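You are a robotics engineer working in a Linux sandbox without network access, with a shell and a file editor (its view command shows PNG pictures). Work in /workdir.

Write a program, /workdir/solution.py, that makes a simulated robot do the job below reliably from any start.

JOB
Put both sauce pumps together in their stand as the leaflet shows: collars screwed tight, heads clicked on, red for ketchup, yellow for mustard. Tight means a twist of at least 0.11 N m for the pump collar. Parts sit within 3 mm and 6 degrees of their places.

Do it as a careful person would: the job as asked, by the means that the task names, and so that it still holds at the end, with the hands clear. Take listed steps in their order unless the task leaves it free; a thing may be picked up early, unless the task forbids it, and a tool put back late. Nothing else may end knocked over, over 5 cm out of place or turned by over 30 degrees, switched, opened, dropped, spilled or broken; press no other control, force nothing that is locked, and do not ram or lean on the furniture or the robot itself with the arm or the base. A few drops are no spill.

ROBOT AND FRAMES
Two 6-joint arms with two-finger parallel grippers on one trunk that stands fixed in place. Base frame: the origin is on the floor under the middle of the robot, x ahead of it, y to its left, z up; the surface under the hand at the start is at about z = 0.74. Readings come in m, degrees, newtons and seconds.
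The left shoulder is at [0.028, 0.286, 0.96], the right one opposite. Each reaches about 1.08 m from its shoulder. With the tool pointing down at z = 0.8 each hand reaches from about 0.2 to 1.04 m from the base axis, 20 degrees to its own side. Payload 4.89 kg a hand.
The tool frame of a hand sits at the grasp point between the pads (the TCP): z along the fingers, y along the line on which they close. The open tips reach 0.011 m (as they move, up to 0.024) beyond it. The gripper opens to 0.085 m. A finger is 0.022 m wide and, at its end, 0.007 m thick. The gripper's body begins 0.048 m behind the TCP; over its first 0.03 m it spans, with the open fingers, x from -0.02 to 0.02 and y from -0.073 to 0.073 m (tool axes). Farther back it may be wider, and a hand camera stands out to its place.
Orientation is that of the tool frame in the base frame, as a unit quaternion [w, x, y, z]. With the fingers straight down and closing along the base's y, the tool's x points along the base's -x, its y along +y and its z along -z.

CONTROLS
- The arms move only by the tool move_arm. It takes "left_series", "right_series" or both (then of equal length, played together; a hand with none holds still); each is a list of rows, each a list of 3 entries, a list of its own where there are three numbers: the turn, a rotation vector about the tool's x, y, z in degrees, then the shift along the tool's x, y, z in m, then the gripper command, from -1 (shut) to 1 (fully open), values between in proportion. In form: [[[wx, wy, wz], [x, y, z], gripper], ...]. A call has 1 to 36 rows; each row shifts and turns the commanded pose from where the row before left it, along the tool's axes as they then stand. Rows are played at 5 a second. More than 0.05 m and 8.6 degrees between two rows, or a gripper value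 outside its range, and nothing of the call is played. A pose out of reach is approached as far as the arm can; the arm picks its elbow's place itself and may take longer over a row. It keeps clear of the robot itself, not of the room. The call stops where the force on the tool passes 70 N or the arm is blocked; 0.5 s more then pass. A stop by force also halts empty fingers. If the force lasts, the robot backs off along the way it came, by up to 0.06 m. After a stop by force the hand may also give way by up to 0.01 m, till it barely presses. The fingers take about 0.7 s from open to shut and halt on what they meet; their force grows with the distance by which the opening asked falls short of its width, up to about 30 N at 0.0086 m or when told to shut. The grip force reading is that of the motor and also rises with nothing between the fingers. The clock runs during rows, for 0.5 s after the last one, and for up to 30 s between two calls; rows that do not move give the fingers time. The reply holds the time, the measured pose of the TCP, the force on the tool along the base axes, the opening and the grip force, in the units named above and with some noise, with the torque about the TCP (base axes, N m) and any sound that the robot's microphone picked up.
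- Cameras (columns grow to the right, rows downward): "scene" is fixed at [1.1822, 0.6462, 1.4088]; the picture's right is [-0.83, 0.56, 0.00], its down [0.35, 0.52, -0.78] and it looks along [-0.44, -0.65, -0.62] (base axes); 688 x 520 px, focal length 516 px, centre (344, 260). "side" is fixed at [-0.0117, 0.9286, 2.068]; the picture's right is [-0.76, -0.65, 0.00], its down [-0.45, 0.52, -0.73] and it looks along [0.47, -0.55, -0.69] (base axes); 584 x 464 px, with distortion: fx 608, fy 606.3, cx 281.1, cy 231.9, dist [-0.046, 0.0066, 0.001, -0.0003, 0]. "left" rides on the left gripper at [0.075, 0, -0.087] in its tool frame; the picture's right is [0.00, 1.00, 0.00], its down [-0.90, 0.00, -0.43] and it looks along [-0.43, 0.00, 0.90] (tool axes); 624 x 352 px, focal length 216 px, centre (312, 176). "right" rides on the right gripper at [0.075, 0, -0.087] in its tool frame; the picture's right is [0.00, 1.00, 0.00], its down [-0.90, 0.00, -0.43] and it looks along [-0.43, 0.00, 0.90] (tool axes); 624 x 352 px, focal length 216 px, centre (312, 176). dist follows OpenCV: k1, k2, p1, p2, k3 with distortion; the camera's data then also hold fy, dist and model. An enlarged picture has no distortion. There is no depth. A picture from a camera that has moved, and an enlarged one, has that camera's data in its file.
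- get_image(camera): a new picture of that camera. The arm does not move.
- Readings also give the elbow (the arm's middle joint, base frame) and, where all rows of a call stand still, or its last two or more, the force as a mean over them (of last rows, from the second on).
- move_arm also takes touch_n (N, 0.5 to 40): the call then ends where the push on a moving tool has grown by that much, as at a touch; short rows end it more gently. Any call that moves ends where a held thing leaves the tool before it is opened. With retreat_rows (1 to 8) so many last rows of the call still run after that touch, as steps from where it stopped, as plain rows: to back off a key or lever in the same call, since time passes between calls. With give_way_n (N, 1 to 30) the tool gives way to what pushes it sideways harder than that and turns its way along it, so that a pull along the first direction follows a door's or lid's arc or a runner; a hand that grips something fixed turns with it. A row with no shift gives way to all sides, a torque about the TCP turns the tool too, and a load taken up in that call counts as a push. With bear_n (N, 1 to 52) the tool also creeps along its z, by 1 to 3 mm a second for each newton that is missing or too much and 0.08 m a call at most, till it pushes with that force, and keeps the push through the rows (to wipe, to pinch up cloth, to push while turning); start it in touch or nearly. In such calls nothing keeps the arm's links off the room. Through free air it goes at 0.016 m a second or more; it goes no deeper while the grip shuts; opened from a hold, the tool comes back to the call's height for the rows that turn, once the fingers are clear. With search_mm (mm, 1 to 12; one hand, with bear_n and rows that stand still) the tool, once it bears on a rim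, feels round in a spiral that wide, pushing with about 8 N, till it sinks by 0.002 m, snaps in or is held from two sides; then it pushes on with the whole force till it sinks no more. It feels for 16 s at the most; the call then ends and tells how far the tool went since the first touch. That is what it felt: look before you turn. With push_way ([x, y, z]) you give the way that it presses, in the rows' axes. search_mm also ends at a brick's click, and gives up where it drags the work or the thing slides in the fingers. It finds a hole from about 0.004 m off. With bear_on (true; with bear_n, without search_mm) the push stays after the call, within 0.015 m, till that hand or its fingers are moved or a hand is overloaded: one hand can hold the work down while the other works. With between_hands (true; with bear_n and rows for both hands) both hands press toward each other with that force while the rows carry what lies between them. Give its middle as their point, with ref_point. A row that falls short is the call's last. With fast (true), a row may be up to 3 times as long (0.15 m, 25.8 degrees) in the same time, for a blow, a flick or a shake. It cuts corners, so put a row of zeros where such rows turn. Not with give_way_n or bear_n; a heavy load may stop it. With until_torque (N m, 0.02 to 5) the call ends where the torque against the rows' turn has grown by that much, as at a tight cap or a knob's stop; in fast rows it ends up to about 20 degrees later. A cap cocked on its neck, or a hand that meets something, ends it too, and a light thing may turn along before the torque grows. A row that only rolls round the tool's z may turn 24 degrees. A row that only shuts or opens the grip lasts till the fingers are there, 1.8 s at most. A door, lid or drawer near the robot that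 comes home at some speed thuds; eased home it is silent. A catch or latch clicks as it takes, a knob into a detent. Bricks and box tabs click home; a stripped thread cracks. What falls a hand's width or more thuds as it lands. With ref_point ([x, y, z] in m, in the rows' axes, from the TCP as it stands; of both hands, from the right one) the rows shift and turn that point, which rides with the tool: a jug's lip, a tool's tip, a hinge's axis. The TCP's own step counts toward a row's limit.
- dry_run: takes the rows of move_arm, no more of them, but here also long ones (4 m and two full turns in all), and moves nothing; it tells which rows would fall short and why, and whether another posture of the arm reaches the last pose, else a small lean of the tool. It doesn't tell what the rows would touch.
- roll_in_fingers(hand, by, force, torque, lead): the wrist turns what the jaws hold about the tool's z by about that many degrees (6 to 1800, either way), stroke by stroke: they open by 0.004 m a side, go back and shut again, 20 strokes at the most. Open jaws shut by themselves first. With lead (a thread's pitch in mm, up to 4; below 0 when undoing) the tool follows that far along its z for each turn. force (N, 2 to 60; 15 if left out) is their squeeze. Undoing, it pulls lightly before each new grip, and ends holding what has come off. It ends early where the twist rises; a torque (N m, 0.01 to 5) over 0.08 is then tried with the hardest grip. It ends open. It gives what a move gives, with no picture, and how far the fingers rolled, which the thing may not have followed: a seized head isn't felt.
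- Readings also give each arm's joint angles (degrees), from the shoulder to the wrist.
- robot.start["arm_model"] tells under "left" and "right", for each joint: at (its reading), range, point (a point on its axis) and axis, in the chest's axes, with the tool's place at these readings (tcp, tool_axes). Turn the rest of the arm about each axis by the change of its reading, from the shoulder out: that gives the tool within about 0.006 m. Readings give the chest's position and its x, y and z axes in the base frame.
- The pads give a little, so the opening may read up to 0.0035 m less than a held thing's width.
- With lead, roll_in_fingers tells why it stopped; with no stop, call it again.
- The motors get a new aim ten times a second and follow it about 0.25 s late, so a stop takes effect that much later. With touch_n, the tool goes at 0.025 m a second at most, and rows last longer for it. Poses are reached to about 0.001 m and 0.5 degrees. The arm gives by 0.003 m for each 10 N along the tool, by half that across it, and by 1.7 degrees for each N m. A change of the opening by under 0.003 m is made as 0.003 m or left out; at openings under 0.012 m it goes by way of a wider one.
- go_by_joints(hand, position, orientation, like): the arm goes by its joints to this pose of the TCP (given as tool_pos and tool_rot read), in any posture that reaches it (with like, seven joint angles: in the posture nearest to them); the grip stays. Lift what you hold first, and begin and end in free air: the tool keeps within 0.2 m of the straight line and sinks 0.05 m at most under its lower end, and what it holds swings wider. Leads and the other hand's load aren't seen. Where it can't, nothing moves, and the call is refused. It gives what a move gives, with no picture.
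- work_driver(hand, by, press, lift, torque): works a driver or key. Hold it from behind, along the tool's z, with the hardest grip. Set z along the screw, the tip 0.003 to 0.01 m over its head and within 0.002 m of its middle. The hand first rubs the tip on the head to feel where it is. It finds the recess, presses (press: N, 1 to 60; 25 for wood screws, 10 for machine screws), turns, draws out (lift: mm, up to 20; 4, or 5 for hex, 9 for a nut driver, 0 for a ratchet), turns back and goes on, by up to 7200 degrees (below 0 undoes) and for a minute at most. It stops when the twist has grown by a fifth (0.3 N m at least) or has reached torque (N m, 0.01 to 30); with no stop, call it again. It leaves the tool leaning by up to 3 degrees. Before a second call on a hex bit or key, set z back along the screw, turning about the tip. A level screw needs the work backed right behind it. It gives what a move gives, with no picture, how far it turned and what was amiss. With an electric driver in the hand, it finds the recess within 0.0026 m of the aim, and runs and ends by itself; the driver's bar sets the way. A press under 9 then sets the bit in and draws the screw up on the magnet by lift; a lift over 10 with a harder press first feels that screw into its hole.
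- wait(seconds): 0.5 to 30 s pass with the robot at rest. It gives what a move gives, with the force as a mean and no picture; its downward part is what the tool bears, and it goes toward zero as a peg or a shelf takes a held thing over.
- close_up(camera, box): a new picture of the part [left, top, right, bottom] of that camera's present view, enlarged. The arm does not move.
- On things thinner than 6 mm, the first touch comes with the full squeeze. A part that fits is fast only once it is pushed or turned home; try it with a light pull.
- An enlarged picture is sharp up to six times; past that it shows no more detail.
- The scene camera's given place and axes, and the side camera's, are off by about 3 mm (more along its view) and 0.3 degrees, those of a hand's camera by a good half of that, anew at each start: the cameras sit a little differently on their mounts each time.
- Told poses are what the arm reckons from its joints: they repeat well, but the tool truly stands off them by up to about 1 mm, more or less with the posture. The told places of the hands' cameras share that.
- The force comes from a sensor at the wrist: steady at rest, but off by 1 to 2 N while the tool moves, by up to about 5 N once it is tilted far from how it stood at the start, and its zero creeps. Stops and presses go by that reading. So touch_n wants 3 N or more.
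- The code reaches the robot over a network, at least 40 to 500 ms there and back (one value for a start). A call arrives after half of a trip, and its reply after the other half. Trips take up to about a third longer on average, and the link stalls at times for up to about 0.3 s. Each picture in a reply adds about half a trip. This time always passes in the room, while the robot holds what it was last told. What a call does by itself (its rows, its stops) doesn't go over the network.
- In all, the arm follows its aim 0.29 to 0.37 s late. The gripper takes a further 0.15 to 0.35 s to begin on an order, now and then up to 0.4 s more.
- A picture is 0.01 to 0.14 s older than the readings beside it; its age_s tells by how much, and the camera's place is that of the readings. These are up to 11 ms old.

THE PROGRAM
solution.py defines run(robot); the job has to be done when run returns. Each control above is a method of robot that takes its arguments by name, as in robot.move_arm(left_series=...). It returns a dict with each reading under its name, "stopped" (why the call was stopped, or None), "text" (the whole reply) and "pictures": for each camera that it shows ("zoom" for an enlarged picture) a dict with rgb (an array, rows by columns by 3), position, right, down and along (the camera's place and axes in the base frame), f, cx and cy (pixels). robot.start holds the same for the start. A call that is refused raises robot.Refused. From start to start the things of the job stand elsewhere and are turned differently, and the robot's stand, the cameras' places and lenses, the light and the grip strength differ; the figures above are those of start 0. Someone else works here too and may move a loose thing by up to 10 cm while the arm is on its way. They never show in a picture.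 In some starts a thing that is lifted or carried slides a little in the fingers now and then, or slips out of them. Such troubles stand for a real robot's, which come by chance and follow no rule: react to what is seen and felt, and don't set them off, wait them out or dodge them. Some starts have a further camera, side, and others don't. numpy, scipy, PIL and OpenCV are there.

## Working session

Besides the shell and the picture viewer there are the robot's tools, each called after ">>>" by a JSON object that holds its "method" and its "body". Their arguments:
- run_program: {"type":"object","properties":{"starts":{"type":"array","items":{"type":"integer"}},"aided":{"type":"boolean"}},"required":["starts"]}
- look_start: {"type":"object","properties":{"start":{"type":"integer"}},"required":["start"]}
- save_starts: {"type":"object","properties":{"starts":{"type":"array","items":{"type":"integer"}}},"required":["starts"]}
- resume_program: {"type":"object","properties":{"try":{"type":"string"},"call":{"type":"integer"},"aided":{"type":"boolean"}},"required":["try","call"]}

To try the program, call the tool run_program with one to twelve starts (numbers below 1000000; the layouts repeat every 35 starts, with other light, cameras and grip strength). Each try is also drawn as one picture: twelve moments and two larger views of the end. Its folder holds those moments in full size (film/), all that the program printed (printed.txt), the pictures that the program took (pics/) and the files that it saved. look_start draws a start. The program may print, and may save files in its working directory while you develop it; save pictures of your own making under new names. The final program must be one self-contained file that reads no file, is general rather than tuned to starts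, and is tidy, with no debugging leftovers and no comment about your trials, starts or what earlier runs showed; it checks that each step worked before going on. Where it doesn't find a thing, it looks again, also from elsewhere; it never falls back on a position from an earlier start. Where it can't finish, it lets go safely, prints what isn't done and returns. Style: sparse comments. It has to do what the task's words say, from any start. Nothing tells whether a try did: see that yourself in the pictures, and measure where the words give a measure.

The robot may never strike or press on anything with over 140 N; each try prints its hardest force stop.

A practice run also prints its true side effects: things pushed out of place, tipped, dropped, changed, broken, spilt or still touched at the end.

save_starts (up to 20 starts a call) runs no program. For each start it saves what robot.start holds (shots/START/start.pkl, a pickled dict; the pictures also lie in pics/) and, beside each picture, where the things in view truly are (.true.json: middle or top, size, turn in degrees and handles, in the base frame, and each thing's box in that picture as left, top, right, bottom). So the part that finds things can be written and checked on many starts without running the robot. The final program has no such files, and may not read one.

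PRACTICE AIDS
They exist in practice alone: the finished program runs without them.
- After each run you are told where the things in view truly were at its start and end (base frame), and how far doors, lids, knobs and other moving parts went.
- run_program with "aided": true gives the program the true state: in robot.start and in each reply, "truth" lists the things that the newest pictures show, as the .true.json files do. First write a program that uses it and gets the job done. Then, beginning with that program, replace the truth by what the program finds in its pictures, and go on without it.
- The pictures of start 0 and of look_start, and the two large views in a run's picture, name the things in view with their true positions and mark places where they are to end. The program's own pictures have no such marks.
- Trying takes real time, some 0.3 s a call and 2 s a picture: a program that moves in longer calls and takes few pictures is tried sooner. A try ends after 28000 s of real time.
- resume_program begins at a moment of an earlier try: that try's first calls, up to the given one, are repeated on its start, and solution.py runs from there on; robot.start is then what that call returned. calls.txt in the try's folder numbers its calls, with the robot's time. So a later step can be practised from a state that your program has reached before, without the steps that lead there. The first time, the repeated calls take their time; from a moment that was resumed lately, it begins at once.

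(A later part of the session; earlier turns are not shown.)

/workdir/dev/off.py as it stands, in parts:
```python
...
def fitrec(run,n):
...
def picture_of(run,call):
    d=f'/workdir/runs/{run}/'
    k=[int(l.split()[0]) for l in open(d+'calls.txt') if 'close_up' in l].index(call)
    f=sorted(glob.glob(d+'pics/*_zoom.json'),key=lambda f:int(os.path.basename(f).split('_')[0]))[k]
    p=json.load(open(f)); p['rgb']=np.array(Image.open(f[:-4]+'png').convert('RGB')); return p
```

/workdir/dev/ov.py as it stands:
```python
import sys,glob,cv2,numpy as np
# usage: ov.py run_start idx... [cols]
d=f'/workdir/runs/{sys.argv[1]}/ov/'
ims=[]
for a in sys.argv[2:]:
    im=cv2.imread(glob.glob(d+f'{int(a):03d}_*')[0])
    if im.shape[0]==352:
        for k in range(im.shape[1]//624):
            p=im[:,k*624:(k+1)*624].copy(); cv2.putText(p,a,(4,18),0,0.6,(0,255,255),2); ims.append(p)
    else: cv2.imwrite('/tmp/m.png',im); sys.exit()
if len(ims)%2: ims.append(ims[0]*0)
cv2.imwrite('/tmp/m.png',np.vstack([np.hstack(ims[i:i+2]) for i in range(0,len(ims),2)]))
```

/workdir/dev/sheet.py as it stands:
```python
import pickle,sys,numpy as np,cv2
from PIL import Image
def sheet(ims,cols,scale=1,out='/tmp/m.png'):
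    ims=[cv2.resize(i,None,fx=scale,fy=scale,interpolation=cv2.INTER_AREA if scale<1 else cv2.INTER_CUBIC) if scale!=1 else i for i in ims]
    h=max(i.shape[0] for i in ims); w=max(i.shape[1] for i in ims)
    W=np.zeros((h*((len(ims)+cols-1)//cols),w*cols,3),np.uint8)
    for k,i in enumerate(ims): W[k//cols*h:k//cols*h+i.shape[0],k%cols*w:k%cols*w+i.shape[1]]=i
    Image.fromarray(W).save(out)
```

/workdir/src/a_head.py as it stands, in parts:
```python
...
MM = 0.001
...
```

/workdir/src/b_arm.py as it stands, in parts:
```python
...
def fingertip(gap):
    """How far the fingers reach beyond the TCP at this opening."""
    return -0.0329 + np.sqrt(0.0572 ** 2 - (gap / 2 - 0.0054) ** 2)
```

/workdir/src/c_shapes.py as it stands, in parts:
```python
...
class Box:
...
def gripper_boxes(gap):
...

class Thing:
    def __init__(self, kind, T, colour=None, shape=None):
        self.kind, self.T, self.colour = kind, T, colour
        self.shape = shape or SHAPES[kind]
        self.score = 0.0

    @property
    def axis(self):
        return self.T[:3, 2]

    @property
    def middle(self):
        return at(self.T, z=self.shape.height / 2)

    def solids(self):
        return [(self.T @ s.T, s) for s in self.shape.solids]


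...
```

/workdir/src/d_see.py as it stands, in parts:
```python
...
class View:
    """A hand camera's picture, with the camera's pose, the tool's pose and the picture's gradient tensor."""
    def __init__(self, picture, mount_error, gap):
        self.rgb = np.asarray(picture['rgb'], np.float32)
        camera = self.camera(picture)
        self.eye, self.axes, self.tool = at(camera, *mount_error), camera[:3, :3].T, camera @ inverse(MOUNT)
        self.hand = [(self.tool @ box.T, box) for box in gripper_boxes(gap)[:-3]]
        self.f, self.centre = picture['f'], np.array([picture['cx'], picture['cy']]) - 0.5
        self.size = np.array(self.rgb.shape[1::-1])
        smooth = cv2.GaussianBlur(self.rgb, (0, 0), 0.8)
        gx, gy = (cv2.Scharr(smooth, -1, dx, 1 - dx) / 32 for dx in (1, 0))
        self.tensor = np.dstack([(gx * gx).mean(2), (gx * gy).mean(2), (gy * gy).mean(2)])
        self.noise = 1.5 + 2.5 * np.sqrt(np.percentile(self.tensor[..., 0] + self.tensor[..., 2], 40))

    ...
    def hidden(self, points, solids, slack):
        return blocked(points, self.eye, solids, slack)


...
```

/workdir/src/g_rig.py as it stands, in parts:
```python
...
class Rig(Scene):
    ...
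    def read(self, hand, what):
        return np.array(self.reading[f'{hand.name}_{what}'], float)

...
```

```bash
cd /workdir; cut -c1-260 runs/017_start9/log.txt
```

```text
  left mount [ 0.4 -0.7  0.8] 0.76
  right mount [ 1.3  1.3  2. ] 0.75
  #1 survey left b 0.48; right  0.51; stand 0.36; leafle 0.43; jar 0.67 t10; jar 0.55; cover 0.62; cover 0.52; head 0.59 t24; head 0.50; barrel 0.45; barrel 0.40; collar 0.52 t21; collar 0.47; plunge 0.51; plunge 0.41; spring 0.34; spring 0.33; ball 0.48; ball
  === jar red
   call 28 cpu 16
    grasp left jar at [ 888.9  351.9  789.6] tilt 0 lean 0/0 low 60.0 open 21
    #2 inspect jar s0.58 seen 0.67 judged 0.47 moved [-0.1 -0.2  0.3] 0.2d tilt 0.2 TRUE err [ 0.8 -1.3 -0.1] tilt 0
    [33 t53.1] left at [ 851.7  372.7  856.7] F [-0.4 -0.1  0.5] gap 20.8 {'touch_n': 5} stopped in row 12 (left hand): the force on the tool changed by as much as was asked; the comma []
  TROUBLE [34 t55.4] Trouble: the jar could not be taken
    grasp left jar at [ 888.9  351.8  789.7] tilt 0 lean 0/0 low 65.0 open 21
    #3 inspect jar s0.03 seen 0.68 judged 0.02 moved [-0.8 -0.1 -0. ] 0.0d tilt 0.2 TRUE err [55.1 26.7 -0.4] tilt 0
  TROUBLE [36 t57.0] Missing: the jar is not where it was
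  #4 survey left b 0.49; right  0.51; stand 0.37; leafle 0.46; jar 0.65 t10; jar 0.62; cover 0.62; cover 0.52; head 0.57 t24; head 0.50; barrel 0.44; barrel 0.40; collar 0.53 t20; collar 0.45; plunge 0.50; plunge 0.41; spring 0.35; spring 0.34; ball 0.52; ball
    grasp left jar at [ 833.4  323.4  789.9] tilt 0 lean 0/0 low 60.0 open 21
    #5 inspect jar s0.62 seen 0.68 judged 0.51 moved [ 0.2 -0.5  0.1] 0.3d tilt 0.5 TRUE err [ 0.6 -2.1  0. ] tilt 0
  shut 4.0 for 4.6
    #6 landmark stand s0.57 seen 0.36 moved [-0.2  0.2  0. ] 0.0d tilt 0.0 TRUE err [ 0.6 -1.1  0. ] tilt 0
    #7 twin stand s0.59 seen 0.29 moved [-0.1  1.9  0.7] 0.0d tilt 0.0 TRUE err [ 0.5  0.8  0.7] tilt 0
    #8 part jar s0.64 seen 0.89 moved [-0.7 -0.3  0.3] 0.6d tilt 0.5 TRUE err [ 0.5 -1.2 -0.4] tilt 1
  lowered: short -0.7 of depth 42.0, drop 0.0
    #9 landmark stand s0.58 seen 0.34 moved [-0.   0.1  0. ] 0.0d tilt 0.0 TRUE err [ 0.6 -1.   0. ] tilt 0
    #10 twin stand s0.65 seen 0.28 moved [ 0.1  1.8  0.8] 0.0d tilt 0.0 TRUE err [ 0.7  0.8  0.8] tilt 0
    #11 part jar s0.65 seen 1.15 moved [-0.2  0.2  1.2] 0.2d tilt 0.1 TRUE err [ 0.4 -0.8 -0. ] tilt 0
  seated: score 0.65 off [ 0.2  0.4 -0.5] tilt 0.1 yaw 48.6
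  === jar yellow
   call 77 cpu 34
    grasp right jar at [ 946.7 -384.2  790.3] tilt 10 lean 5/10 low 60.0 open 21
    #12 inspect jar s0.65 seen 0.68 judged 0.53 moved [-1.  -0.4  0.2] 0.8d tilt 10.4 TRUE err [-0.3  0.3  1.4] tilt 10
  shut 4.8 for 4.6
    #13 landmark stand s0.49 seen 0.22 moved [-0.7  2.2  0. ] 0.0d tilt 0.0 TRUE err [-0.1  1.2  0. ] tilt 0
    #14 twin stand s0.58 seen 0.19 moved [ 1.3 -1.1  0.5] 0.0d tilt 0.0 TRUE err [ 1.2  0.   0.5] tilt 0
    #15 part jar s0.52 seen 0.96 moved [-0.2  0.2 -0.2] 1.0d tilt 0.8 TRUE err [-0.7  1.5 -0.8] tilt 1
  lowered: short -1.3 of depth 42.0, drop 0.0
    #16 landmark stand s0.54 seen 0.29 moved [-0.2  0.3  0. ] 0.0d tilt 0.0 TRUE err [-0.3  1.4  0. ] tilt 0
    #17 twin stand s0.53 seen 0.22 moved [ 1.5 -1.5  0.6] 0.0d tilt 0.0 TRUE err [ 1.2 -0.1  0.6] tilt 0
    #18 part jar s0.53 seen 1.12 moved [-0.5  0.3  1.3] 0.4d tilt 0.1 TRUE err [-0.8  1.6 -0.2] tilt 0
  seated: score 0.53 off [ 0.2  0.1 -0.7] tilt 0.1 yaw -42.8
  === cover red
   call 93 cpu 35
    grasp left cover at [ 880.6  223.8  757.8] tilt 0 lean 0/0 low 11.5 open 59
    #19 inspect cover s0.66 seen 0.80 judged 0.56 moved [ 0.6 -0.5 -0.2] 0.1d tilt 0.5 TRUE err [ 1.3 -1.7 -1.5] tilt 0
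  shut 41.6 for 43.0
    #20 landmark jar s0.65 seen 0.18 moved [ 0.3 -0.1  0. ] 0.0d tilt 0.0 TRUE err [ 0.6 -0.9  0.5] tilt 0
    #21 twin jar s0.57 seen 0.29 moved [-1.5  1.4  1. ] 0.0d tilt 0.0 TRUE err [-0.9  0.4  1.5] tilt 0
    #22 part cover s0.49 seen 1.08 moved [-1.3  0.3  1.5] 0.9d tilt 0.9 TRUE err [ 0.8 -1.4 -0.1] tilt 0
    [105 t197.1] left at [ 636.7   56.1  859.1] F [-0.1 -0.3 -0.3] gap 41.2 {'touch_n': 5} stopped in row 15 (left hand): the force on the tool changed by as much as was asked; the comma []
  lowered: short 0.3 of depth 6.0, drop 0.0
    #23 landmark jar s0.43 seen 0.06 moved [ 0.2  0.   0. ] 0.0d tilt 0.0 TRUE err [ 0.8 -0.9  0.5] tilt 0
    #24 twin jar s0.63 seen 0.04 moved [-1.4  0.9  0. ] 0.0d tilt 0.0 TRUE err [-0.6  0.1  0.5] tilt 0
    #25 part cover s0.46 seen 1.49 moved [-0.7  0.4  0.3] 0.5d tilt 0.5 TRUE err [-0.4 -0.3  0.5] tilt 0
  seated: score 0.46 off [-0.3  0.6  0.5] tilt 0.5 yaw -25.8
  === cover yellow
   call 109 cpu 36
    grasp right cover at [ 880.9 -224.3  759. ] tilt 0 lean 0/0 low 11.5 open 59
    #26 inspect cover s0.68 seen 0.80 judged 0.57 moved [-1.7  0.2 -0.8] 0.6d tilt 0.2 TRUE err [-0.8  0.9 -0.8] tilt 0
  shut 42.8 for 43.0
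    #27 landmark jar s0.47 seen 0.17 moved [ 0.  -0.8  0. ] 0.0d tilt 0.0 TRUE err [-0.7  0.7  0.5] tilt 0
    #28 twin jar s0.65 seen 0.30 moved [ 1.3 -2.2 -0.7] 0.0d tilt 0.0 TRUE err [ 0.6 -1.4 -0.2] tilt 0
    #29 part cover s0.59 seen 1.15 moved [-0.5  0.   0.9] 0.8d tilt 0.5 TRUE err [ 0.2  0.9  0.3] tilt 0
  lowered: short 0.3 of depth 6.0, drop 0.0
    #30 landmark jar s0.37 seen 0.06 moved [-0.6  0.2  0. ] 0.0d tilt 0.0 TRUE err [-1.3  1.   0.5] tilt 0
    #31 twin jar s0.59 seen 0.06 moved [ 1.6 -2.6 -0. ] 0.0d tilt 0.0 TRUE err [ 0.3 -1.6  0.5] tilt 0
    #32 part cover s0.61 seen 1.49 moved [-0.5  0.1 -0.8] 0.5d tilt 0.1 TRUE err [-0.5  1.5 -0.6] tilt 0
  seated: score 0.61 off [ 0.7  0.5 -0.6] tilt 0.1 yaw -116.0
  === barrel red
   call 126 cpu 38
    grasp left barrel at [ 776.8  402.4  800.3] tilt 0 lean 0/0 low 84.5 open 55
    #33 inspect barrel s0.62 seen 0.61 judged 0.50 moved [ 0.2  0.   0.4] 0.1d tilt 0.1 TRUE err [ 0.9 -1.6 -0.3] tilt 0
  shut 38.8 for 39.0
    #34 landmark cover s0.48 seen 0.66 moved [ 0.8 -0.8  0. ] 0.0d tilt 0.0 TRUE err [ 0.3 -1.   0. ] tilt 0
    #35 twin cover s0.37 seen 0.54 moved [-1.2  1.3  1.7] 0.0d tilt 0.0 TRUE err [-0.9  0.3  1.7] tilt 0
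    #36 part barrel s0.57 seen 0.91 moved [-0.2  0.5  0.9] 0.4d tilt 0.5 TRUE err [ 0.2 -1.2 -1. ] tilt 1
  lowered: short 0.0 of depth 82.2, drop 2.8
    #37 landmark cover s0.48 seen 0.58 moved [-1.3 -0.2  0. ] 0.0d tilt 0.0 TRUE err [ 0.  -1.2  0. ] tilt 0
    #38 twin cover s0.41 seen 0.41 moved [-0.9  1.2  1.1] 0.0d tilt 0.0 TRUE err [-0.9  0.   1.1] tilt 0
    #39 part barrel s0.60 seen 0.89 moved [-0.6  0.3 -2.4] 0.1d tilt 0.2 TRUE err [ 0.4 -1.5  0.4] tilt 0
  seated: score 0.60 off [-0.8 -0.3  0.4] tilt 0.2 yaw 49.1
  === barrel yellow
   call 142 cpu 40
    grasp right barrel at [ 663.6 -367.9  800.7] tilt 0 lean 0/0 low 84.5 open 55
    #40 inspect barrel s0.64 seen 0.61 judged 0.51 moved [-1.7 -0.5  1.5] 0.1d tilt 0.1 TRUE err [-1.1  0.7  1.2] tilt 0
  shut 38.8 for 39.0
    #41 landmark cover s0.48 seen 0.65 moved [-0.2 -0.4  0. ] 0.0d tilt 0.0 TRUE err [-0.7  1.1  0. ] tilt 0
    #42 twin cover s0.65 seen 0.54 moved [ 1.9 -2.5 -0.8] 0.0d tilt 0.0 TRUE err [ 1.2 -1.4 -0.8] tilt 0
    #43 part barrel s0.61 seen 0.87 moved [-0.1  0.1  1.4] 0.2d tilt 0.4 TRUE err [-0.8  0.8  0. ] tilt 0
  lowered: short -0.7 of depth 81.6, drop 3.4
    #44 landmark cover s0.53 seen 0.59 moved [ 0.2  0.4  0. ] 0.0d tilt 0.0 TRUE err [-0.5  0.4  0. ] tilt 0
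    #45 twin cover s0.55 seen 0.44 moved [ 2.  -2.2 -0.8] 0.0d tilt 0.0 TRUE err [ 1.5 -1.8 -0.8] tilt 0
    #46 part barrel s0.59 seen 0.90 moved [-0.2 -0.5 -2.3] 0.1d tilt 0.2 TRUE err [-0.9  0.7  0.4] tilt 0
  seated: score 0.59 off [-0.5  0.1  0.4] tilt 0.2 yaw 154.4
  === ball red
   call 158 cpu 43
    grasp left ball at [ 723.8  273.7  756. ] tilt 0 lean 0/0 low 3.0 open 32
    #47 inspect ball s0.56 seen 0.85 judged 0.56 moved [ 0.8  0.1 -0.2] 0.0d tilt 0.0 TRUE err [ 0.7 -1.2 -0.2] tilt 0
  shut 16.0 for 16.0
    #48 landmark barrel s0.54 seen 0.28 moved [ 0.4  0.   0. ] 0.0d tilt 0.0 TRUE err [ 0.7 -1.5  0. ] tilt 0
    #49 twin barrel s0.61 seen 0.43 moved [ 0.2  1.8  1. ] 0.0d tilt 0.0 TRUE err [ 0.9  0.4  1. ] tilt 0
    #50 part ball s0.37 seen 1.29 moved [-0.9  0.2 -0.2] 0.0d tilt 0.1 TRUE err [-0.  -1.4 -0.5] tilt 1
  lowered: short -0.5 of depth 1.8, drop 99.2
    [171 t340.4] left at [ 633.9   55.8  895.3] F [ 0.1 -0.7 -0.3] gap 28.4 {}  ['heard: thud']
  === ball yellow
   call 172 cpu 44
    grasp right ball at [ 784.8 -243.   755.9] tilt 0 lean 0/0 low 3.0 open 32
    #51 inspect ball s0.59 seen 0.85 judged 0.34 moved [-0.6 -0.3 -0.1] 0.1d tilt 0.1 TRUE err [ 0.2  0.7 -0.2] tilt 0
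  shut 16.0 for 16.0
    #52 landmark barrel s0.50 seen 0.31 moved [ 0.4  0.2  0. ] 0.0d tilt 0.0 TRUE err [-0.6  0.8  0. ] tilt 0
    #53 twin barrel s0.66 seen 0.40 moved [ 1.3 -1.1 -0. ] 0.0d tilt 0.0 TRUE err [ 0.7 -0.4 -0. ] tilt 0
    #54 part ball s0.47 seen 0.69 moved [ 0.3  0.2  0.2] 0.0d tilt 0.2 TRUE err [ 0.4  1.2 -0.1] tilt 1
  lowered: short -0.3 of depth 1.5, drop 99.5
    [185 t368.9] right at [685.6 -48.6 895.4] F [ 0.3  0.7  0.2] gap 28.0 {}  ['heard: thud']
  === spring red
   call 186 cpu 46
    grasp left spring at [ 672.1  218.3  772.9] tilt 0 lean 0/0 low 31.0 open 36
    #55 inspect spring s0.42 seen 0.96 judged 0.48 moved [-0.3  0.4 -0.3] 0.1d tilt 0.1 TRUE err [ 0.8 -1.3 -0.5] tilt 0
  shut 20.0 for 20.0
    #56 landmark barrel s0.61 seen 0.40 moved [ 0.2  0.2  0. ] 0.0d tilt 0.0 TRUE err [ 0.9 -1.3  0. ] tilt 0
    #57 twin barrel s0.62 seen 0.40 moved [-0.6  0.8  2. ] 0.0d tilt 0.0 TRUE err [ 0.3 -0.4  2. ] tilt 0
    #58 part spring s0.43 seen 1.41 moved [-0.5 -0.2  1.3] 0.3d tilt 0.4 TRUE err [ 0.8 -1.   0.1] tilt 0
  lowered: short -0.2 of depth 28.3, drop 54.7
  === spring yellow
   call 200 cpu 48
    grasp right spring at [ 905.8 -149.1  765. ] tilt 0 lean 0/0 low 31.0 open 36
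    #59 inspect spring s0.39 seen 0.96 judged 0.33 moved [-0.   1.2  0.3] 0.0d tilt 0.2 TRUE err [ 0.7  2.1  0.4] tilt 0
  shut 19.6 for 20.0
    #60 landmark barrel s0.53 seen 0.41 moved [-0.1  0.2 -0. ] 0.0d tilt 0.0 TRUE err [-0.7  0.9  0. ] tilt 0
    #61 twin barrel s0.62 seen 0.41 moved [ 2.1 -2.  -0.1] 0.0d tilt 0.0 TRUE err [ 1.3 -1.  -0.1] tilt 0
    #62 part spring s0.40 seen 1.34 moved [-1.4  0.  -1.7] 0.5d tilt 0.7 TRUE err [-0.4  0.6 -3.1] tilt 0
  lowered: short 0.2 of depth 31.2, drop 51.8
  === plunger red
   call 214 cpu 50
    grasp left plunger at [ 740.9  217.4  786.5] tilt 1 lean 1/0 low 58.0 open 26
    #63 inspect plunger s0.76 seen 0.58 judged 0.61 moved [ 0.2  0.1 -0.6] 1.1d tilt 0.6 TRUE err [ 1.1 -1.6 -1.1] tilt 0
  shut 10.0 for 10.0
    #64 landmark barrel s0.63 seen 0.40 moved [-0.  -0.1  0. ] 0.0d tilt 0.0 TRUE err [ 0.9 -1.4  0. ] tilt 0
    #65 twin barrel s0.59 seen 0.40 moved [-0.7  0.7  1.9] 0.0d tilt 0.0 TRUE err [ 0.2 -0.7  1.9] tilt 0
    #66 part plunger s0.53 seen 0.98 moved [-0.2  0.1  1.3] 0.9d tilt 0.7 TRUE err [ 0.4 -0.3 -0.3] tilt 1
  lowered: short -0.2 of depth 33.0, drop 0.0
    #67 landmark barrel s0.65 seen 0.48 moved [-0.2 -0.1  0. ] 0.0d tilt 0.0 TRUE err [ 0.6 -1.5  0. ] tilt 0
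    #68 twin barrel s0.63 seen 0.37 moved [-0.5  1.   1.8] 0.0d tilt 0.0 TRUE err [ 0.2 -0.5  1.8] tilt 0
    #69 part plunger s0.56 seen 0.65 moved [-0.2 -0.7 -0.2] 0.3d tilt 0.3 TRUE err [ 0.6 -0.9 -1.3] tilt 0
  seated: score 0.56 off [-0.3 -0.4 -1.3] tilt 0.3 yaw -145.9
  === plunger yellow
   call 230 cpu 54
    grasp right plunger at [ 737.8 -219.9  786.9] tilt 0 lean 0/0 low 58.0 open 26
    #70 inspect plunger s0.53 seen 0.58 judged 0.42 moved [-1.7 -0.1 -0.2] 0.7d tilt 0.3 TRUE err [-0.9  1.  -0.4] tilt 0
  shut 10.0 for 10.0
    #71 landmark barrel s0.55 seen 0.38 moved [-0.2 -0.1  0. ] 0.0d tilt 0.0 TRUE err [-0.9  0.8  0. ] tilt 0
    #72 twin barrel s0.64 seen 0.41 moved [ 2.2 -1.7 -0. ] 0.0d tilt 0.0 TRUE err [ 1.4 -0.9 -0. ] tilt 0
    #73 part plunger s0.60 seen 0.98 moved [ 0.  -0.   0.9] 0.1d tilt 0.1 TRUE err [-0.4  1.1 -0.6] tilt 0
  lowered: short -0.1 of depth 33.0, drop 0.0
    #74 landmark barrel s0.69 seen 0.46 moved [-0.3  0.1  0. ] 0.0d tilt 0.0 TRUE err [-1.2  0.9  0. ] tilt 0
    #75 twin barrel s0.64 seen 0.38 moved [ 2.5 -2.  -0.2] 0.0d tilt 0.0 TRUE err [ 1.3 -1.1 -0.2] tilt 0
    #76 part plunger s0.63 seen 0.62 moved [-0.1  0.3  0.3] 0.3d tilt 0.6 TRUE err [-0.9  1.4 -0.6] tilt 1
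  seated: score 0.63 off [-0.1 -0.6 -0.6] tilt 0.6 yaw 153.9
  === collar red
   call 246 cpu 58
    grasp left collar at [ 649.4  281.5  754.4] tilt 20 lean 20/0 low 1.5 open 55
    #77 inspect collar s0.47 seen 0.72 judged 0.39 moved [-0.2  0.5  0.1] 1.4d tilt 19.6 TRUE err [ 0.3 -1.  -0.5] tilt 20
  shut 38.0 for 39.0
    #78 landmark barrel s0.57 seen 0.44 moved [-0.2 -0.   0. ] 0.0d tilt 0.0 TRUE err [ 0.5 -1.5  0. ] tilt 0
    #79 twin barrel s0.60 seen 0.43 moved [ 0.5  1.8  1.4] 0.0d tilt 0.0 TRUE err [ 1.   0.3  1.4] tilt 0
    #80 stem plunger s0.57 seen 0.38 moved [-0.1  0.   0. ] 0.3d tilt 0.3 TRUE err [ 0.4 -0.8 -0. ] tilt 0
    #81 part collar s0.42 seen 1.00 moved [-0.7  0.3 -0.2] 0.5d tilt 0.5 TRUE err [-0.1 -1.2 -0.8] tilt 1
  lowered: short 0.0 of depth 50.5, drop 0.0
    #82 landmark barrel s0.54 seen 0.14 moved [ 0.3 -0.4  0. ] 0.0d tilt 0.0 TRUE err [ 0.7 -0.9  0. ] tilt 0
    #83 twin barrel s0.52 seen 0.18 moved [-0.1  2.   0.9] 0.0d tilt 0.0 TRUE err [ 0.6  1.1  0.9] tilt 0
    #84 stem plunger s0.43 seen 0.47 moved [-0.4 -0.2  0. ] 0.2d tilt 0.1 TRUE err [ 0. -1. -0.] tilt 0
    #85 part collar s0.45 seen 1.28 moved [ 0.1 -0.4  1.1] 0.5d tilt 0.4 TRUE err [ 0.6 -0.9  0.1] tilt 0
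  seated: score 0.45 off [-0.1  0.   0.1] tilt 0.4 yaw -44.6
  holder left way -110 stroke 80
    #86 hold cover s0.66 seen 0.22 moved [ 0.6 -0.3 -1. ] 0.0d tilt 0.0 TRUE err [ 0.7 -1.5 -1. ] tilt 0
  holder gap 44.8
    #87 turn collar s0.40 seen 0.66 moved [-1.7  1.8  0. ] 0.0d tilt 0.0 TRUE err [-1.   0.9  0. ] tilt 0
    [312 t640.0] right at [ 632.4   57.1  891.6] F [ 1.7  0.8  0.1] gap 39.6 {'until_torque': 0.08} stopped in row 9 (right hand): the torque grew by the amount asked; the commanded pose is now t []
  twist 0.130 at 707
  twist 0.150 at 710
  twist 0.170 at 713
  twist 0.210 at 716
  screwed 716 to 0.210
  === collar yellow
   call 320 cpu 60
    grasp right collar at [ 700.8 -278.9  756.6] tilt 0 lean 0/0 low 1.5 open 55
    #88 inspect collar s0.46 seen 0.73 judged 0.38 moved [-1.2 -0.   0.3] 0.0d tilt 0.1 TRUE err [-0.4  1.   0.9] tilt 0
  shut 38.4 for 39.0
    #89 landmark barrel s0.56 seen 0.43 moved [ 0.3  0.   0. ] 0.0d tilt 0.0 TRUE err [-0.9  0.9  0. ] tilt 0
    #90 twin barrel s0.64 seen 0.39 moved [ 2.2 -2.9  0.3] 0.0d tilt 0.0 TRUE err [ 1.3 -1.9  0.3] tilt 0
    #91 stem plunger s0.50 seen 0.46 moved [ 0.3 -0.3  0. ] 0.2d tilt 0.4 TRUE err [-0.7  1.1 -0. ] tilt 1
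    #92 part collar s0.52 seen 0.93 moved [ 0.7  0.6  0.2] 0.5d tilt 0.8 TRUE err [-0.3  0.8 -0.4] tilt 1
    [332 t681.5] right at [684.2 -49.4 892.8] F [ 1.   0.7  0.4] gap 38.4 {'touch_n': 5} stopped in row 26 (right hand): the force on the tool changed by as much as was asked; the comm []
  lowered: short 4.4 of depth 50.5, drop 0.0
  TROUBLE [333 t684.9] Trouble: the collar caught on its way down
    #93 landmark barrel s0.56 seen 0.45 moved [-0.4 -0.1  0. ] 0.0d tilt 0.0 TRUE err [-1.3  0.9  0. ] tilt 0
    #94 twin barrel s0.64 seen 0.40 moved [ 2.3 -2.7  0.3] 0.0d tilt 0.0 TRUE err [ 1.  -1.9  0.3] tilt 0
    #95 stem plunger s0.46 seen 0.46 moved [-0.6  1.1  0. ] 0.6d tilt 0.9 TRUE err [-0.3  1.2 -0. ] tilt 1
    #96 part collar s0.52 seen 0.92 moved [-0.1 -0.2  0. ] 0.2d tilt 0.1 TRUE err [-0.6  0.5 -0.5] tilt 0
    [337 t693.1] right at [684.8 -50.2 888.4] F [-0.4  0.4  1.7] gap 38.4 {'touch_n': 5} stopped in row 28 (right hand): the force on the tool changed by as much as was asked; the comm []
  lowered: short 0.2 of depth 50.5, drop 0.0
    #97 landmark barrel s0.52 seen 0.19 moved [-0.6 -0.2  0. ] 0.0d tilt 0.0 TRUE err [-0.9  0.7  0. ] tilt 0
    #98 twin barrel s0.55 seen 0.18 moved [ 2.1 -3.   0.2] 0.0d tilt 0.0 TRUE err [ 1.1 -2.3  0.2] tilt 0
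    #99 stem plunger s0.48 seen 0.27 moved [-0.5 -0.1 -0. ] 0.1d tilt 0.9 TRUE err [ 0.2  1.1 -0. ] tilt 1
    #100 part collar s0.45 seen 1.25 moved [-0.4  0.3 -0.1] 0.5d tilt 0.4 TRUE err [-0.8  0.6  0.2] tilt 0
  seated: score 0.45 off [ 0.2 -0.1  0.2] tilt 0.4 yaw -176.1
  holder right way 110 stroke 80
    #101 hold cover s0.57 seen 0.22 moved [-1.2 -0.4  0. ] 0.0d tilt 0.0 TRUE err [-0.7  1.1  0. ] tilt 0
  holder gap 44.0
    #102 turn collar s0.47 seen 0.66 moved [ 0.4 -1.8  0. ] 0.0d tilt 0.0 TRUE err [ 0.6 -1.2  0. ] tilt 0
    [391 t802.1] left at [685.3 -51.3 891.6] F [ 0.2 -0.9  0.1] gap 39.6 {'until_torque': 0.08} stopped in row 10 (left hand): the torque grew by the amount asked; the commanded pose is now t []
  twist 0.180 at 712
  screwed 712 to 0.180
  === head red
   call 396 cpu 63
    grasp left head at [ 674.8  382.5  759. ] tilt 0 lean 0/0 low 10.5 open 50
    [398 t823.7] left at [ 677.6  383.1  851.4] F [ 0.2 -0.6 -0.7] gap 49.6 {}  []
    #103 inspect head s0.71 seen 0.48 judged 0.54 moved [-0.1  0.1 -0.6] 0.2d tilt 0.3 TRUE err [ 2.3 -1.8 -0.6] tilt 0
  shut 33.6 for 33.6
    #104 landmark cover s0.51 seen 0.51 moved [-0.5 -1.   0. ] 0.0d tilt 0.0 TRUE err [ 0.5 -2.2  0. ] tilt 0
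    #105 twin cover s0.44 seen 0.48 moved [-0.5  2.5  0.1] 0.0d tilt 0.0 TRUE err [ 0.   0.3  0.1] tilt 0
    #106 stem plunger s0.33 seen 0.39 moved [ 0.  -1.2  0. ] 0.4d tilt 0.5 TRUE err [ 1.1 -1.2 -0. ] tilt 1
    #107 part head s0.48 seen 0.82 moved [-1.2  0.2 -0.6] 1.9d tilt 2.1 TRUE err [ 1.4 -1.  -0.5] tilt 1
    #108 landmark cover s0.53 seen 0.49 moved [-0.2  0.2  0. ] 0.0d tilt 0.0 TRUE err [ 0.4 -2.   0. ] tilt 0
    #109 twin cover s0.53 seen 0.40 moved [-2.   3.1 -1.4] 0.0d tilt 0.0 TRUE err [-1.6  1.1 -1.4] tilt 0
    #110 stem plunger s0.39 seen 0.35 moved [ 0.2 -0.2  0. ] 0.4d tilt 0.9 TRUE err [ 1.3 -1.4 -0. ] tilt 1
    #111 part head s0.50 seen 0.81 moved [-0.3 -0.2  0.2] 0.4d tilt 0.6 TRUE err [ 0.2 -0.9 -0.7] tilt 2
    [412 t848.8] left at [ 635.    52.8  946.4] F [ 0.3 -0.7  0.9] gap 33.6 {'touch_n': 5} stopped in row 13 (left hand): the force on the tool changed by as much as was asked; the comma []
  lowered: short 8.4 of depth 11.0, drop 0.0
    [413 t853.1] left at [ 636.    52.8  937.1] F [-0.1 -0.6  2.3] gap 33.6 {'touch_n': 24} stopped in row 17 (left hand): the force on the tool changed by as much as was asked; the comma ['heard: snap']
    #112 landmark cover s0.54 seen 0.49 moved [ 0.4 -0.4  0. ] 0.0d tilt 0.0 TRUE err [ 0.8 -1.4  0. ] tilt 0
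    #113 twin cover s0.51 seen 0.48 moved [-0.6  2.6  0. ] 0.0d tilt 0.0 TRUE err [ 0.1  1.2  0. ] tilt 0
    #114 stem plunger s0.17 seen 0.07 moved [-0.1 -0.2 -0. ] 0.0d tilt 0.9 TRUE err [ 1.2 -1.6 -0. ] tilt 1
    #115 part head s0.60 seen 0.96 moved [-0.4  0.4  3. ] 1.3d tilt 0.8 TRUE err [ 1.1 -1.3 -0.5] tilt 2
  seated: score 0.60 off [-0.2  0.2  0.5] tilt 0.8 yaw -0.2
  === head yellow
   call 417 cpu 66
    grasp right head at [ 773.7 -419.8  756.6] tilt 24 lean 24/0 low 10.5 open 50
    #116 inspect head s0.68 seen 0.48 judged 0.52 moved [-0.9 -0.9 -0.2] 1.3d tilt 23.3 TRUE err [ 170.  -466.6 -161.3] tilt 2
  shut 33.6 for 33.6
    #117 landmark cover s0.54 seen 0.52 moved [-2.2 -0.2  0. ] 0.0d tilt 0.0 TRUE err [-0.7  0.2  0. ] tilt 0
    #118 twin cover s0.56 seen 0.46 moved [ 1.5 -2.5 -1.4] 0.0d tilt 0.0 TRUE err [ 0.8 -2.3 -1.4] tilt 0
    #119 stem plunger s0.45 seen 0.30 moved [-0.2  0.5 -0. ] 0.4d tilt 1.1 TRUE err [ 0.   0.7 -0. ] tilt 1
    #120 part head s0.52 seen 0.80 moved [-0.5  0.4  1.1] 1.6d tilt 1.4 TRUE err [  54.4 -102.    23.1] tilt 1
    [429 t889.1] right at [686.  -47.  944.5] F [-0.4  0.  -0.1] gap 33.6 {'touch_n': 5} stopped in row 13 (right hand): the force on the tool changed by as much as was asked; the comm []
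  lowered: short 8.0 of depth 11.0, drop 0.0
    [430 t892.9] right at [685.2 -46.8 937.2] F [ 0.2 -1.   2.8] gap 33.6 {'touch_n': 24} stopped in row 16 (right hand): the force on the tool changed by as much as was asked; the comm ['heard: snap']
    #121 landmark cover s0.61 seen 0.52 moved [ 0.   0.4  0. ] 0.0d tilt 0.0 TRUE err [-0.7  0.6  0. ] tilt 0
    #122 twin cover s0.56 seen 0.47 moved [ 1.6 -2.6 -1.4] 0.0d tilt 0.0 TRUE err [ 1.  -2.  -1.4] tilt 0
    #123 stem plunger s0.32 seen 0.07 moved [-0.2  0.1  0. ] 0.1d tilt 1.1 TRUE err [-0.2  1.8 -0. ] tilt 1
    #124 part head s0.61 seen 0.98 moved [-1.3 -1.7  1.2] 0.2d tilt 0.5 TRUE err [  52.3 -103.4   -0.1] tilt 1
  seated: score 0.61 off [-0.7 -1.   1. ] tilt 0.5 yaw 0.0
```

View /workdir/runs/017_start9/film.png

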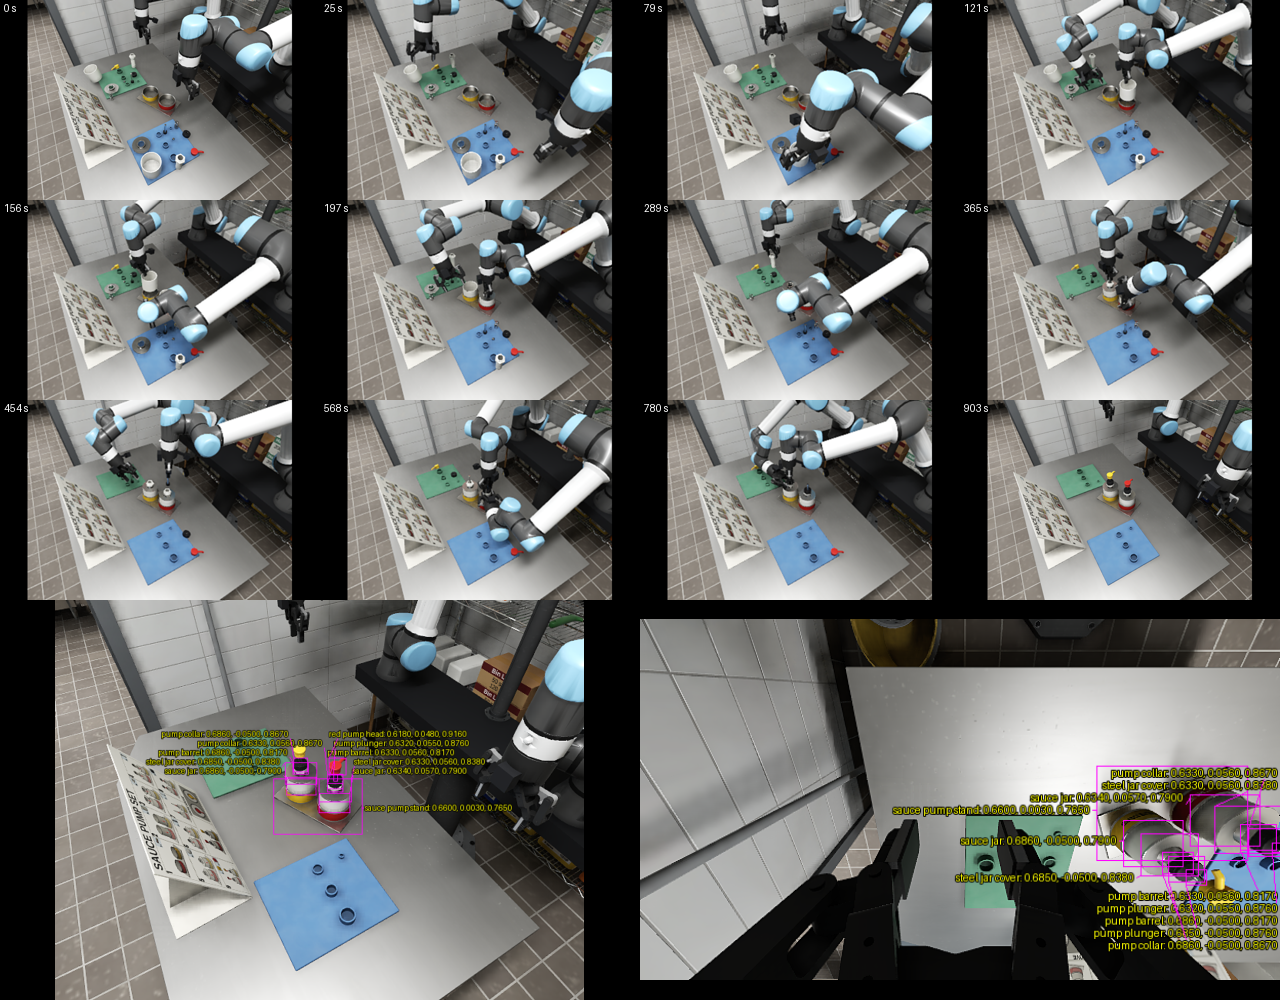

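```bash
cd /workdir; grep -n "=== spring yellow" -A12 runs/017_start0/log.txt | cut -c1-230; echo; grep -n "=== barrel yellow" -A16 runs/017_start3/log.txt | cut -c1-230; grep -h "lowered\|seated" runs/017_start[03]/log.txt
```

```text
114:  === spring yellow
115-   call 169 cpu 33
116-    grasp right spring at [ 670.3 -457.3  749.9] tilt 89 lean 14/75 low 31.0 open 36
117-    #59 inspect spring s0.41 seen 0.83 judged 0.40 moved [-3.5  1.4 -0.1] 1.1d tilt 90.3 TRUE err [ 0.8  0.  -0.3] tilt 90
118-  shut 19.5 for 20.0
119-    #60 landmark barrel s0.00 seen 0.00 moved [ 0.  0.  0.] 0.0d tilt 0.0 TRUE err [ 1.   0.1  0. ] tilt 0
120-    #61 twin barrel s0.59 seen 0.39 moved [-1.8  0.7 -0.2] 0.0d tilt 0.0 TRUE err [-0.8  0.8 -0.2] tilt 0
121-  TROUBLE [180 t378.8] Missing: the barrel is not where it was
122-  #62 survey left b 0.53; right  0.56; stand 0.25; jar 0.72; cover 0.54; barrel 0.56; ball 0.40; spring 0.29; jar 0.38; cover 0.57; barrel 0.00; ball 0.66; leafle 0.47; head 0.64; head 0.50; collar 0.51; collar 0.41 t18; plung
123-    #63 landmark barrel s0.00 seen 0.00 moved [ 0.  0.  0.] 0.0d tilt 0.0 TRUE err [ 1.   0.1  0. ] tilt 0
124-    #64 twin barrel s0.59 seen 0.41 moved [-2.1  0.2 -0.2] 0.0d tilt 0.0 TRUE err [-1.2  0.3 -0.2] tilt 0
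125-  TROUBLE [210 t425.8] Missing: the barrel is not where it was
126-  #65 survey left b 0.51; right  0.55; stand 0.25; jar 0.72; cover 0.54; barrel 0.56; ball 0.40; spring 0.29; jar 0.38; cover 0.57; barrel 0.00; ball 0.66; leafle 0.46; head 0.65; head 0.49; collar 0.52; collar 0.42 t18; plung

69:  === barrel yellow
70-   call 108 cpu 23
71-    grasp right barrel at [ 648.  -234.1  757.5] tilt 87 lean 26/65 low 53.0 open 45
72-    #37 inspect barrel s0.64 seen 0.61 judged 0.51 moved [-1.3  0.6  0.8] 0.5d tilt 86.6 TRUE err [-0.3  0.5  0.3] tilt 87
73-  shut 28.1 for 28.6
74-    #38 landmark cover s0.25 seen 0.02 moved [ 0.3 -0.   0. ] 0.0d tilt 0.0 TRUE err [ 0.2  0.4  0. ] tilt 0
75-    #39 twin cover s0.60 seen 0.60 moved [ 0.9 -0.9 -0.5] 0.0d tilt 0.0 TRUE err [ 1.2 -0.4 -0.5] tilt 0
76-    #40 part barrel s0.62 seen 1.03 moved [ 0.7  0.5  0.3] 0.8d tilt 0.8 TRUE err [ 0.7  0.5  0.3] tilt 0
77-  lowered: short -0.5 of depth 50.6, drop 34.4
78-    #41 landmark cover s0.47 seen 0.54 moved [-0.2 -0.2  0. ] 0.0d tilt 0.0 TRUE err [ 0.1  1.3  0. ] tilt 0
79-    #42 twin cover s0.44 seen 0.51 moved [ 1.7 -1.3 -0.6] 0.0d tilt 0.0 TRUE err [ 1.8  0.  -0.6] tilt 0
80-    #43 part barrel s0.25 seen 0.95 moved [ 0.5 -2.7  7.3] 13.9d tilt 13.8 TRUE err [ 0.7 -1.3 41.2] tilt 0
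81-  seated: score 0.25 off [  0.8  10.   42.8] tilt 13.8 yaw -11.0
82-  TROUBLE [124 t277.9] Trouble: the barrel does not sit right
83-    grasp right barrel at [813.7 -53.3 858.2] tilt 14 lean 14/0 low 84.5 open 55
84-  TROUBLE [124 t277.9] Trouble: the left camera has no view
85-    grasp right barrel at [813.7 -53.3 858.2] tilt 14 lean 14/0 low 84.5 open 55
  lowered: short -0.4 of depth 42.0, drop 0.0
  seated: score 0.60 off [ 0.4 -0.1 -0.2] tilt 0.1 yaw 122.6
  lowered: short -0.3 of depth 42.0, drop 0.0
  seated: score 0.55 off [ 1.   0.5  0.1] tilt 0.5 yaw -27.8
  lowered: short -0.2 of depth 6.0, drop 0.0
  seated: score 0.57 off [ 0.1 -0.7 -0.1] tilt 0.2 yaw -12.8
  lowered: short 0.2 of depth 6.0, drop 0.0
  seated: score 0.60 off [ 0.  -0.1 -0.5] tilt 0.1 yaw -57.7
  lowered: short 0.6 of depth 80.8, drop 4.2
  seated: score 0.58 off [-0.2  0.4  0.2] tilt 0.4 yaw 32.4
  lowered: short -0.3 of depth 81.2, drop 3.8
  seated: score 0.58 off [ 0.  -0.9  0.3] tilt 0.5 yaw -177.3
  lowered: short -0.5 of depth 2.3, drop 98.7
  lowered: short -0.3 of depth 4.9, drop 96.1
  lowered: short 0.3 of depth 27.0, drop 56.0
  lowered: short -0.6 of depth 42.0, drop 0.0
  seated: score 0.62 off [ 0.4  0.9 -0.2] tilt 0.1 yaw 146.1
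  lowered: short -0.4 of depth 42.0, drop 0.0
  seated: score 0.60 off [ 0.2 -0.8  0. ] tilt 0.1 yaw -60.9
  lowered: short 0.3 of depth 6.0, drop 0.0
  seated: score 0.54 off [-0.3  0.6  0.1] tilt 0.2 yaw -16.4
  lowered: short 0.2 of depth 6.0, drop 0.0
  seated: score 0.65 off [ 0.1  0.7 -0.6] tilt 0.4 yaw 103.7
  lowered: short 0.5 of depth 81.7, drop 3.3
  seated: score 0.61 off [-0.4  0.7  0.2] tilt 0.4 yaw -167.1
  lowered: short -0.5 of depth 50.6, drop 34.4
  seated: score 0.25 off [  0.8  10.   42.8] tilt 13.8 yaw -11.0
```

```bash
cd /workdir; python3 dev/ov.py 017_start0 60 61; cp /tmp/m.png /tmp/m1.png; python3 dev/ov.py 017_start3 38 40 41; python3 -c "
import cv2,numpy as np
cv2.imwrite('/tmp/m.png',np.vstack([cv2.imread('/tmp/m1.png'),cv2.imread('/tmp/m.png')]))"
```

```text
(no output)
```

View /tmp/m.png

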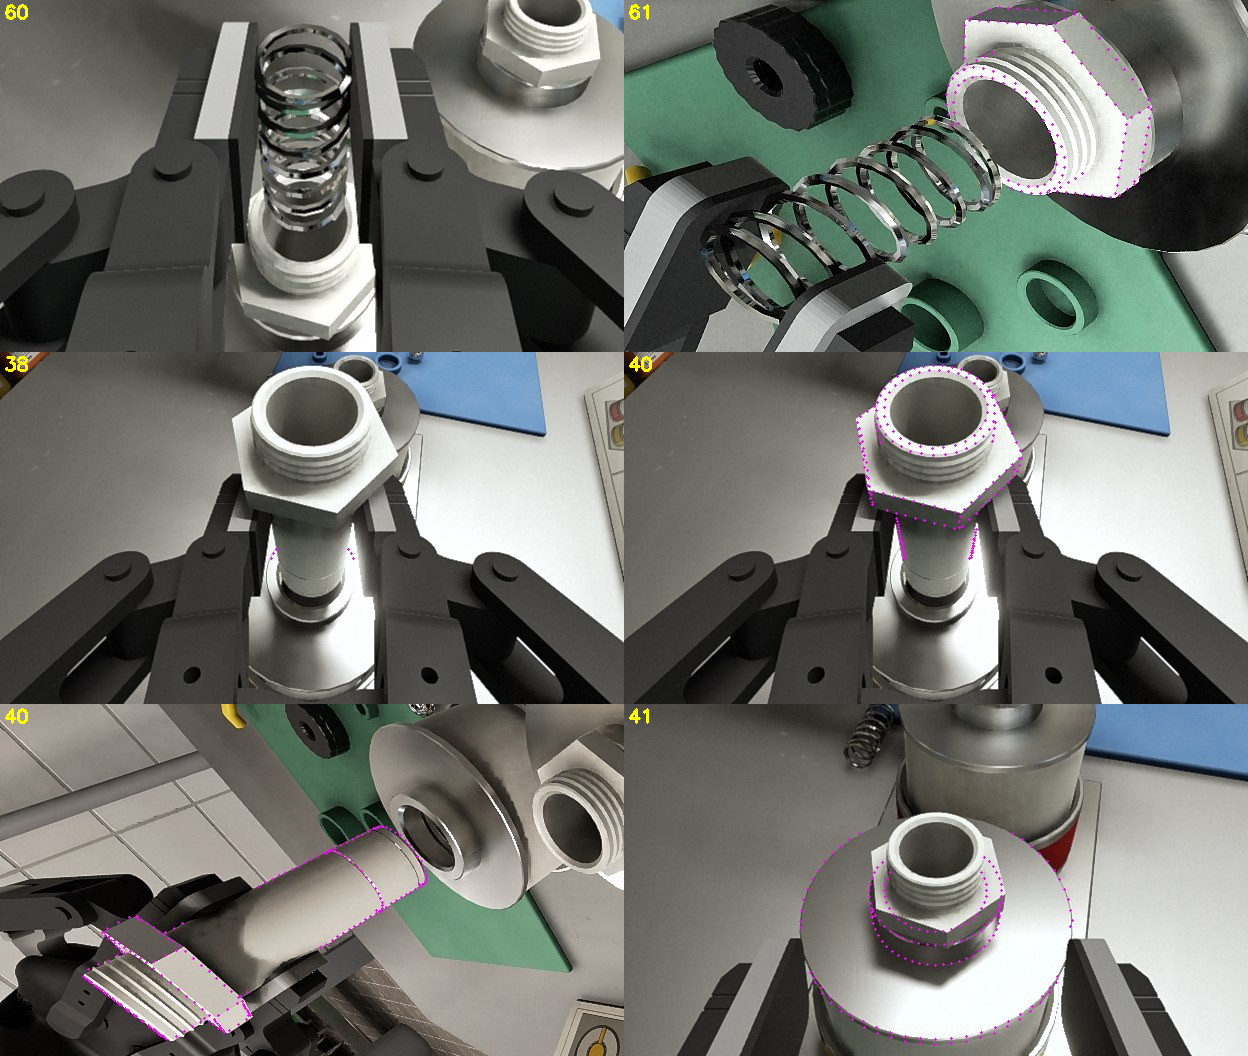

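```bash
cd /workdir; export OMP_NUM_THREADS=1 OPENBLAS_NUM_THREADS=1; python3 - <<'E'
p='src/c_shapes.py'; s=open(p).read()
s=s.replace('''class Thing:''','''def finger_boxes(gap):
    """What the hand's own camera sees of the gripper."""
    boxes, tip, half = gripper_boxes(gap), fingertip(gap) / MM, gap / MM / 2
    links = [Box((-20, 20), (s * min(half - 1, 9), s * max(half + 33, 66)), (-100, tip - 56)) for s in (1, -1)]
    return boxes[:8] + links + [Box((-20, 20), (-20, 20), (-100, -70))]


class Thing:''')
open(p,'w').write(s)
p='src/d_see.py'; s=open(p).read()
s=s.replace("for box in gripper_boxes(gap)[:-3]]","for box in finger_boxes(gap)]")
open(p,'w').write(s)
E
cat > /tmp/a.py <<'E'
exec(open('/workdir/dev/off.py').read())
ims=[]
for run,n in (('017_start0',60),('017_start3',38),('017_start3',41),('017_start9',6),('017_start9',20),('017_start9',64)):
    R=fitrec(run,n); v=R['V'][0]
    c,name,eye,gap,me=R['views'][0]
    if n in (60,38): gap={60:0.0195,38:0.0281}[n]
    v=View(picture_of(run,c),me,gap)
    uv=np.dstack(np.meshgrid(np.arange(624),np.arange(352))).reshape(-1,2)
    P=v.eye+np.c_[(uv-v.centre)/v.f,np.ones(len(uv))]@v.axes*0.3
    m=v.hidden(P,v.hand,-0.0008).reshape(352,624)
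    im=(255*(v.rgb/255)**0.6).astype(np.uint8); im[cv2.Canny(np.uint8(m)*255,10,10)>0]=(255,0,255); ims.append(im)
sheet(ims,2)
E
python3 /tmp/a.py
```

```text
(no output)
```

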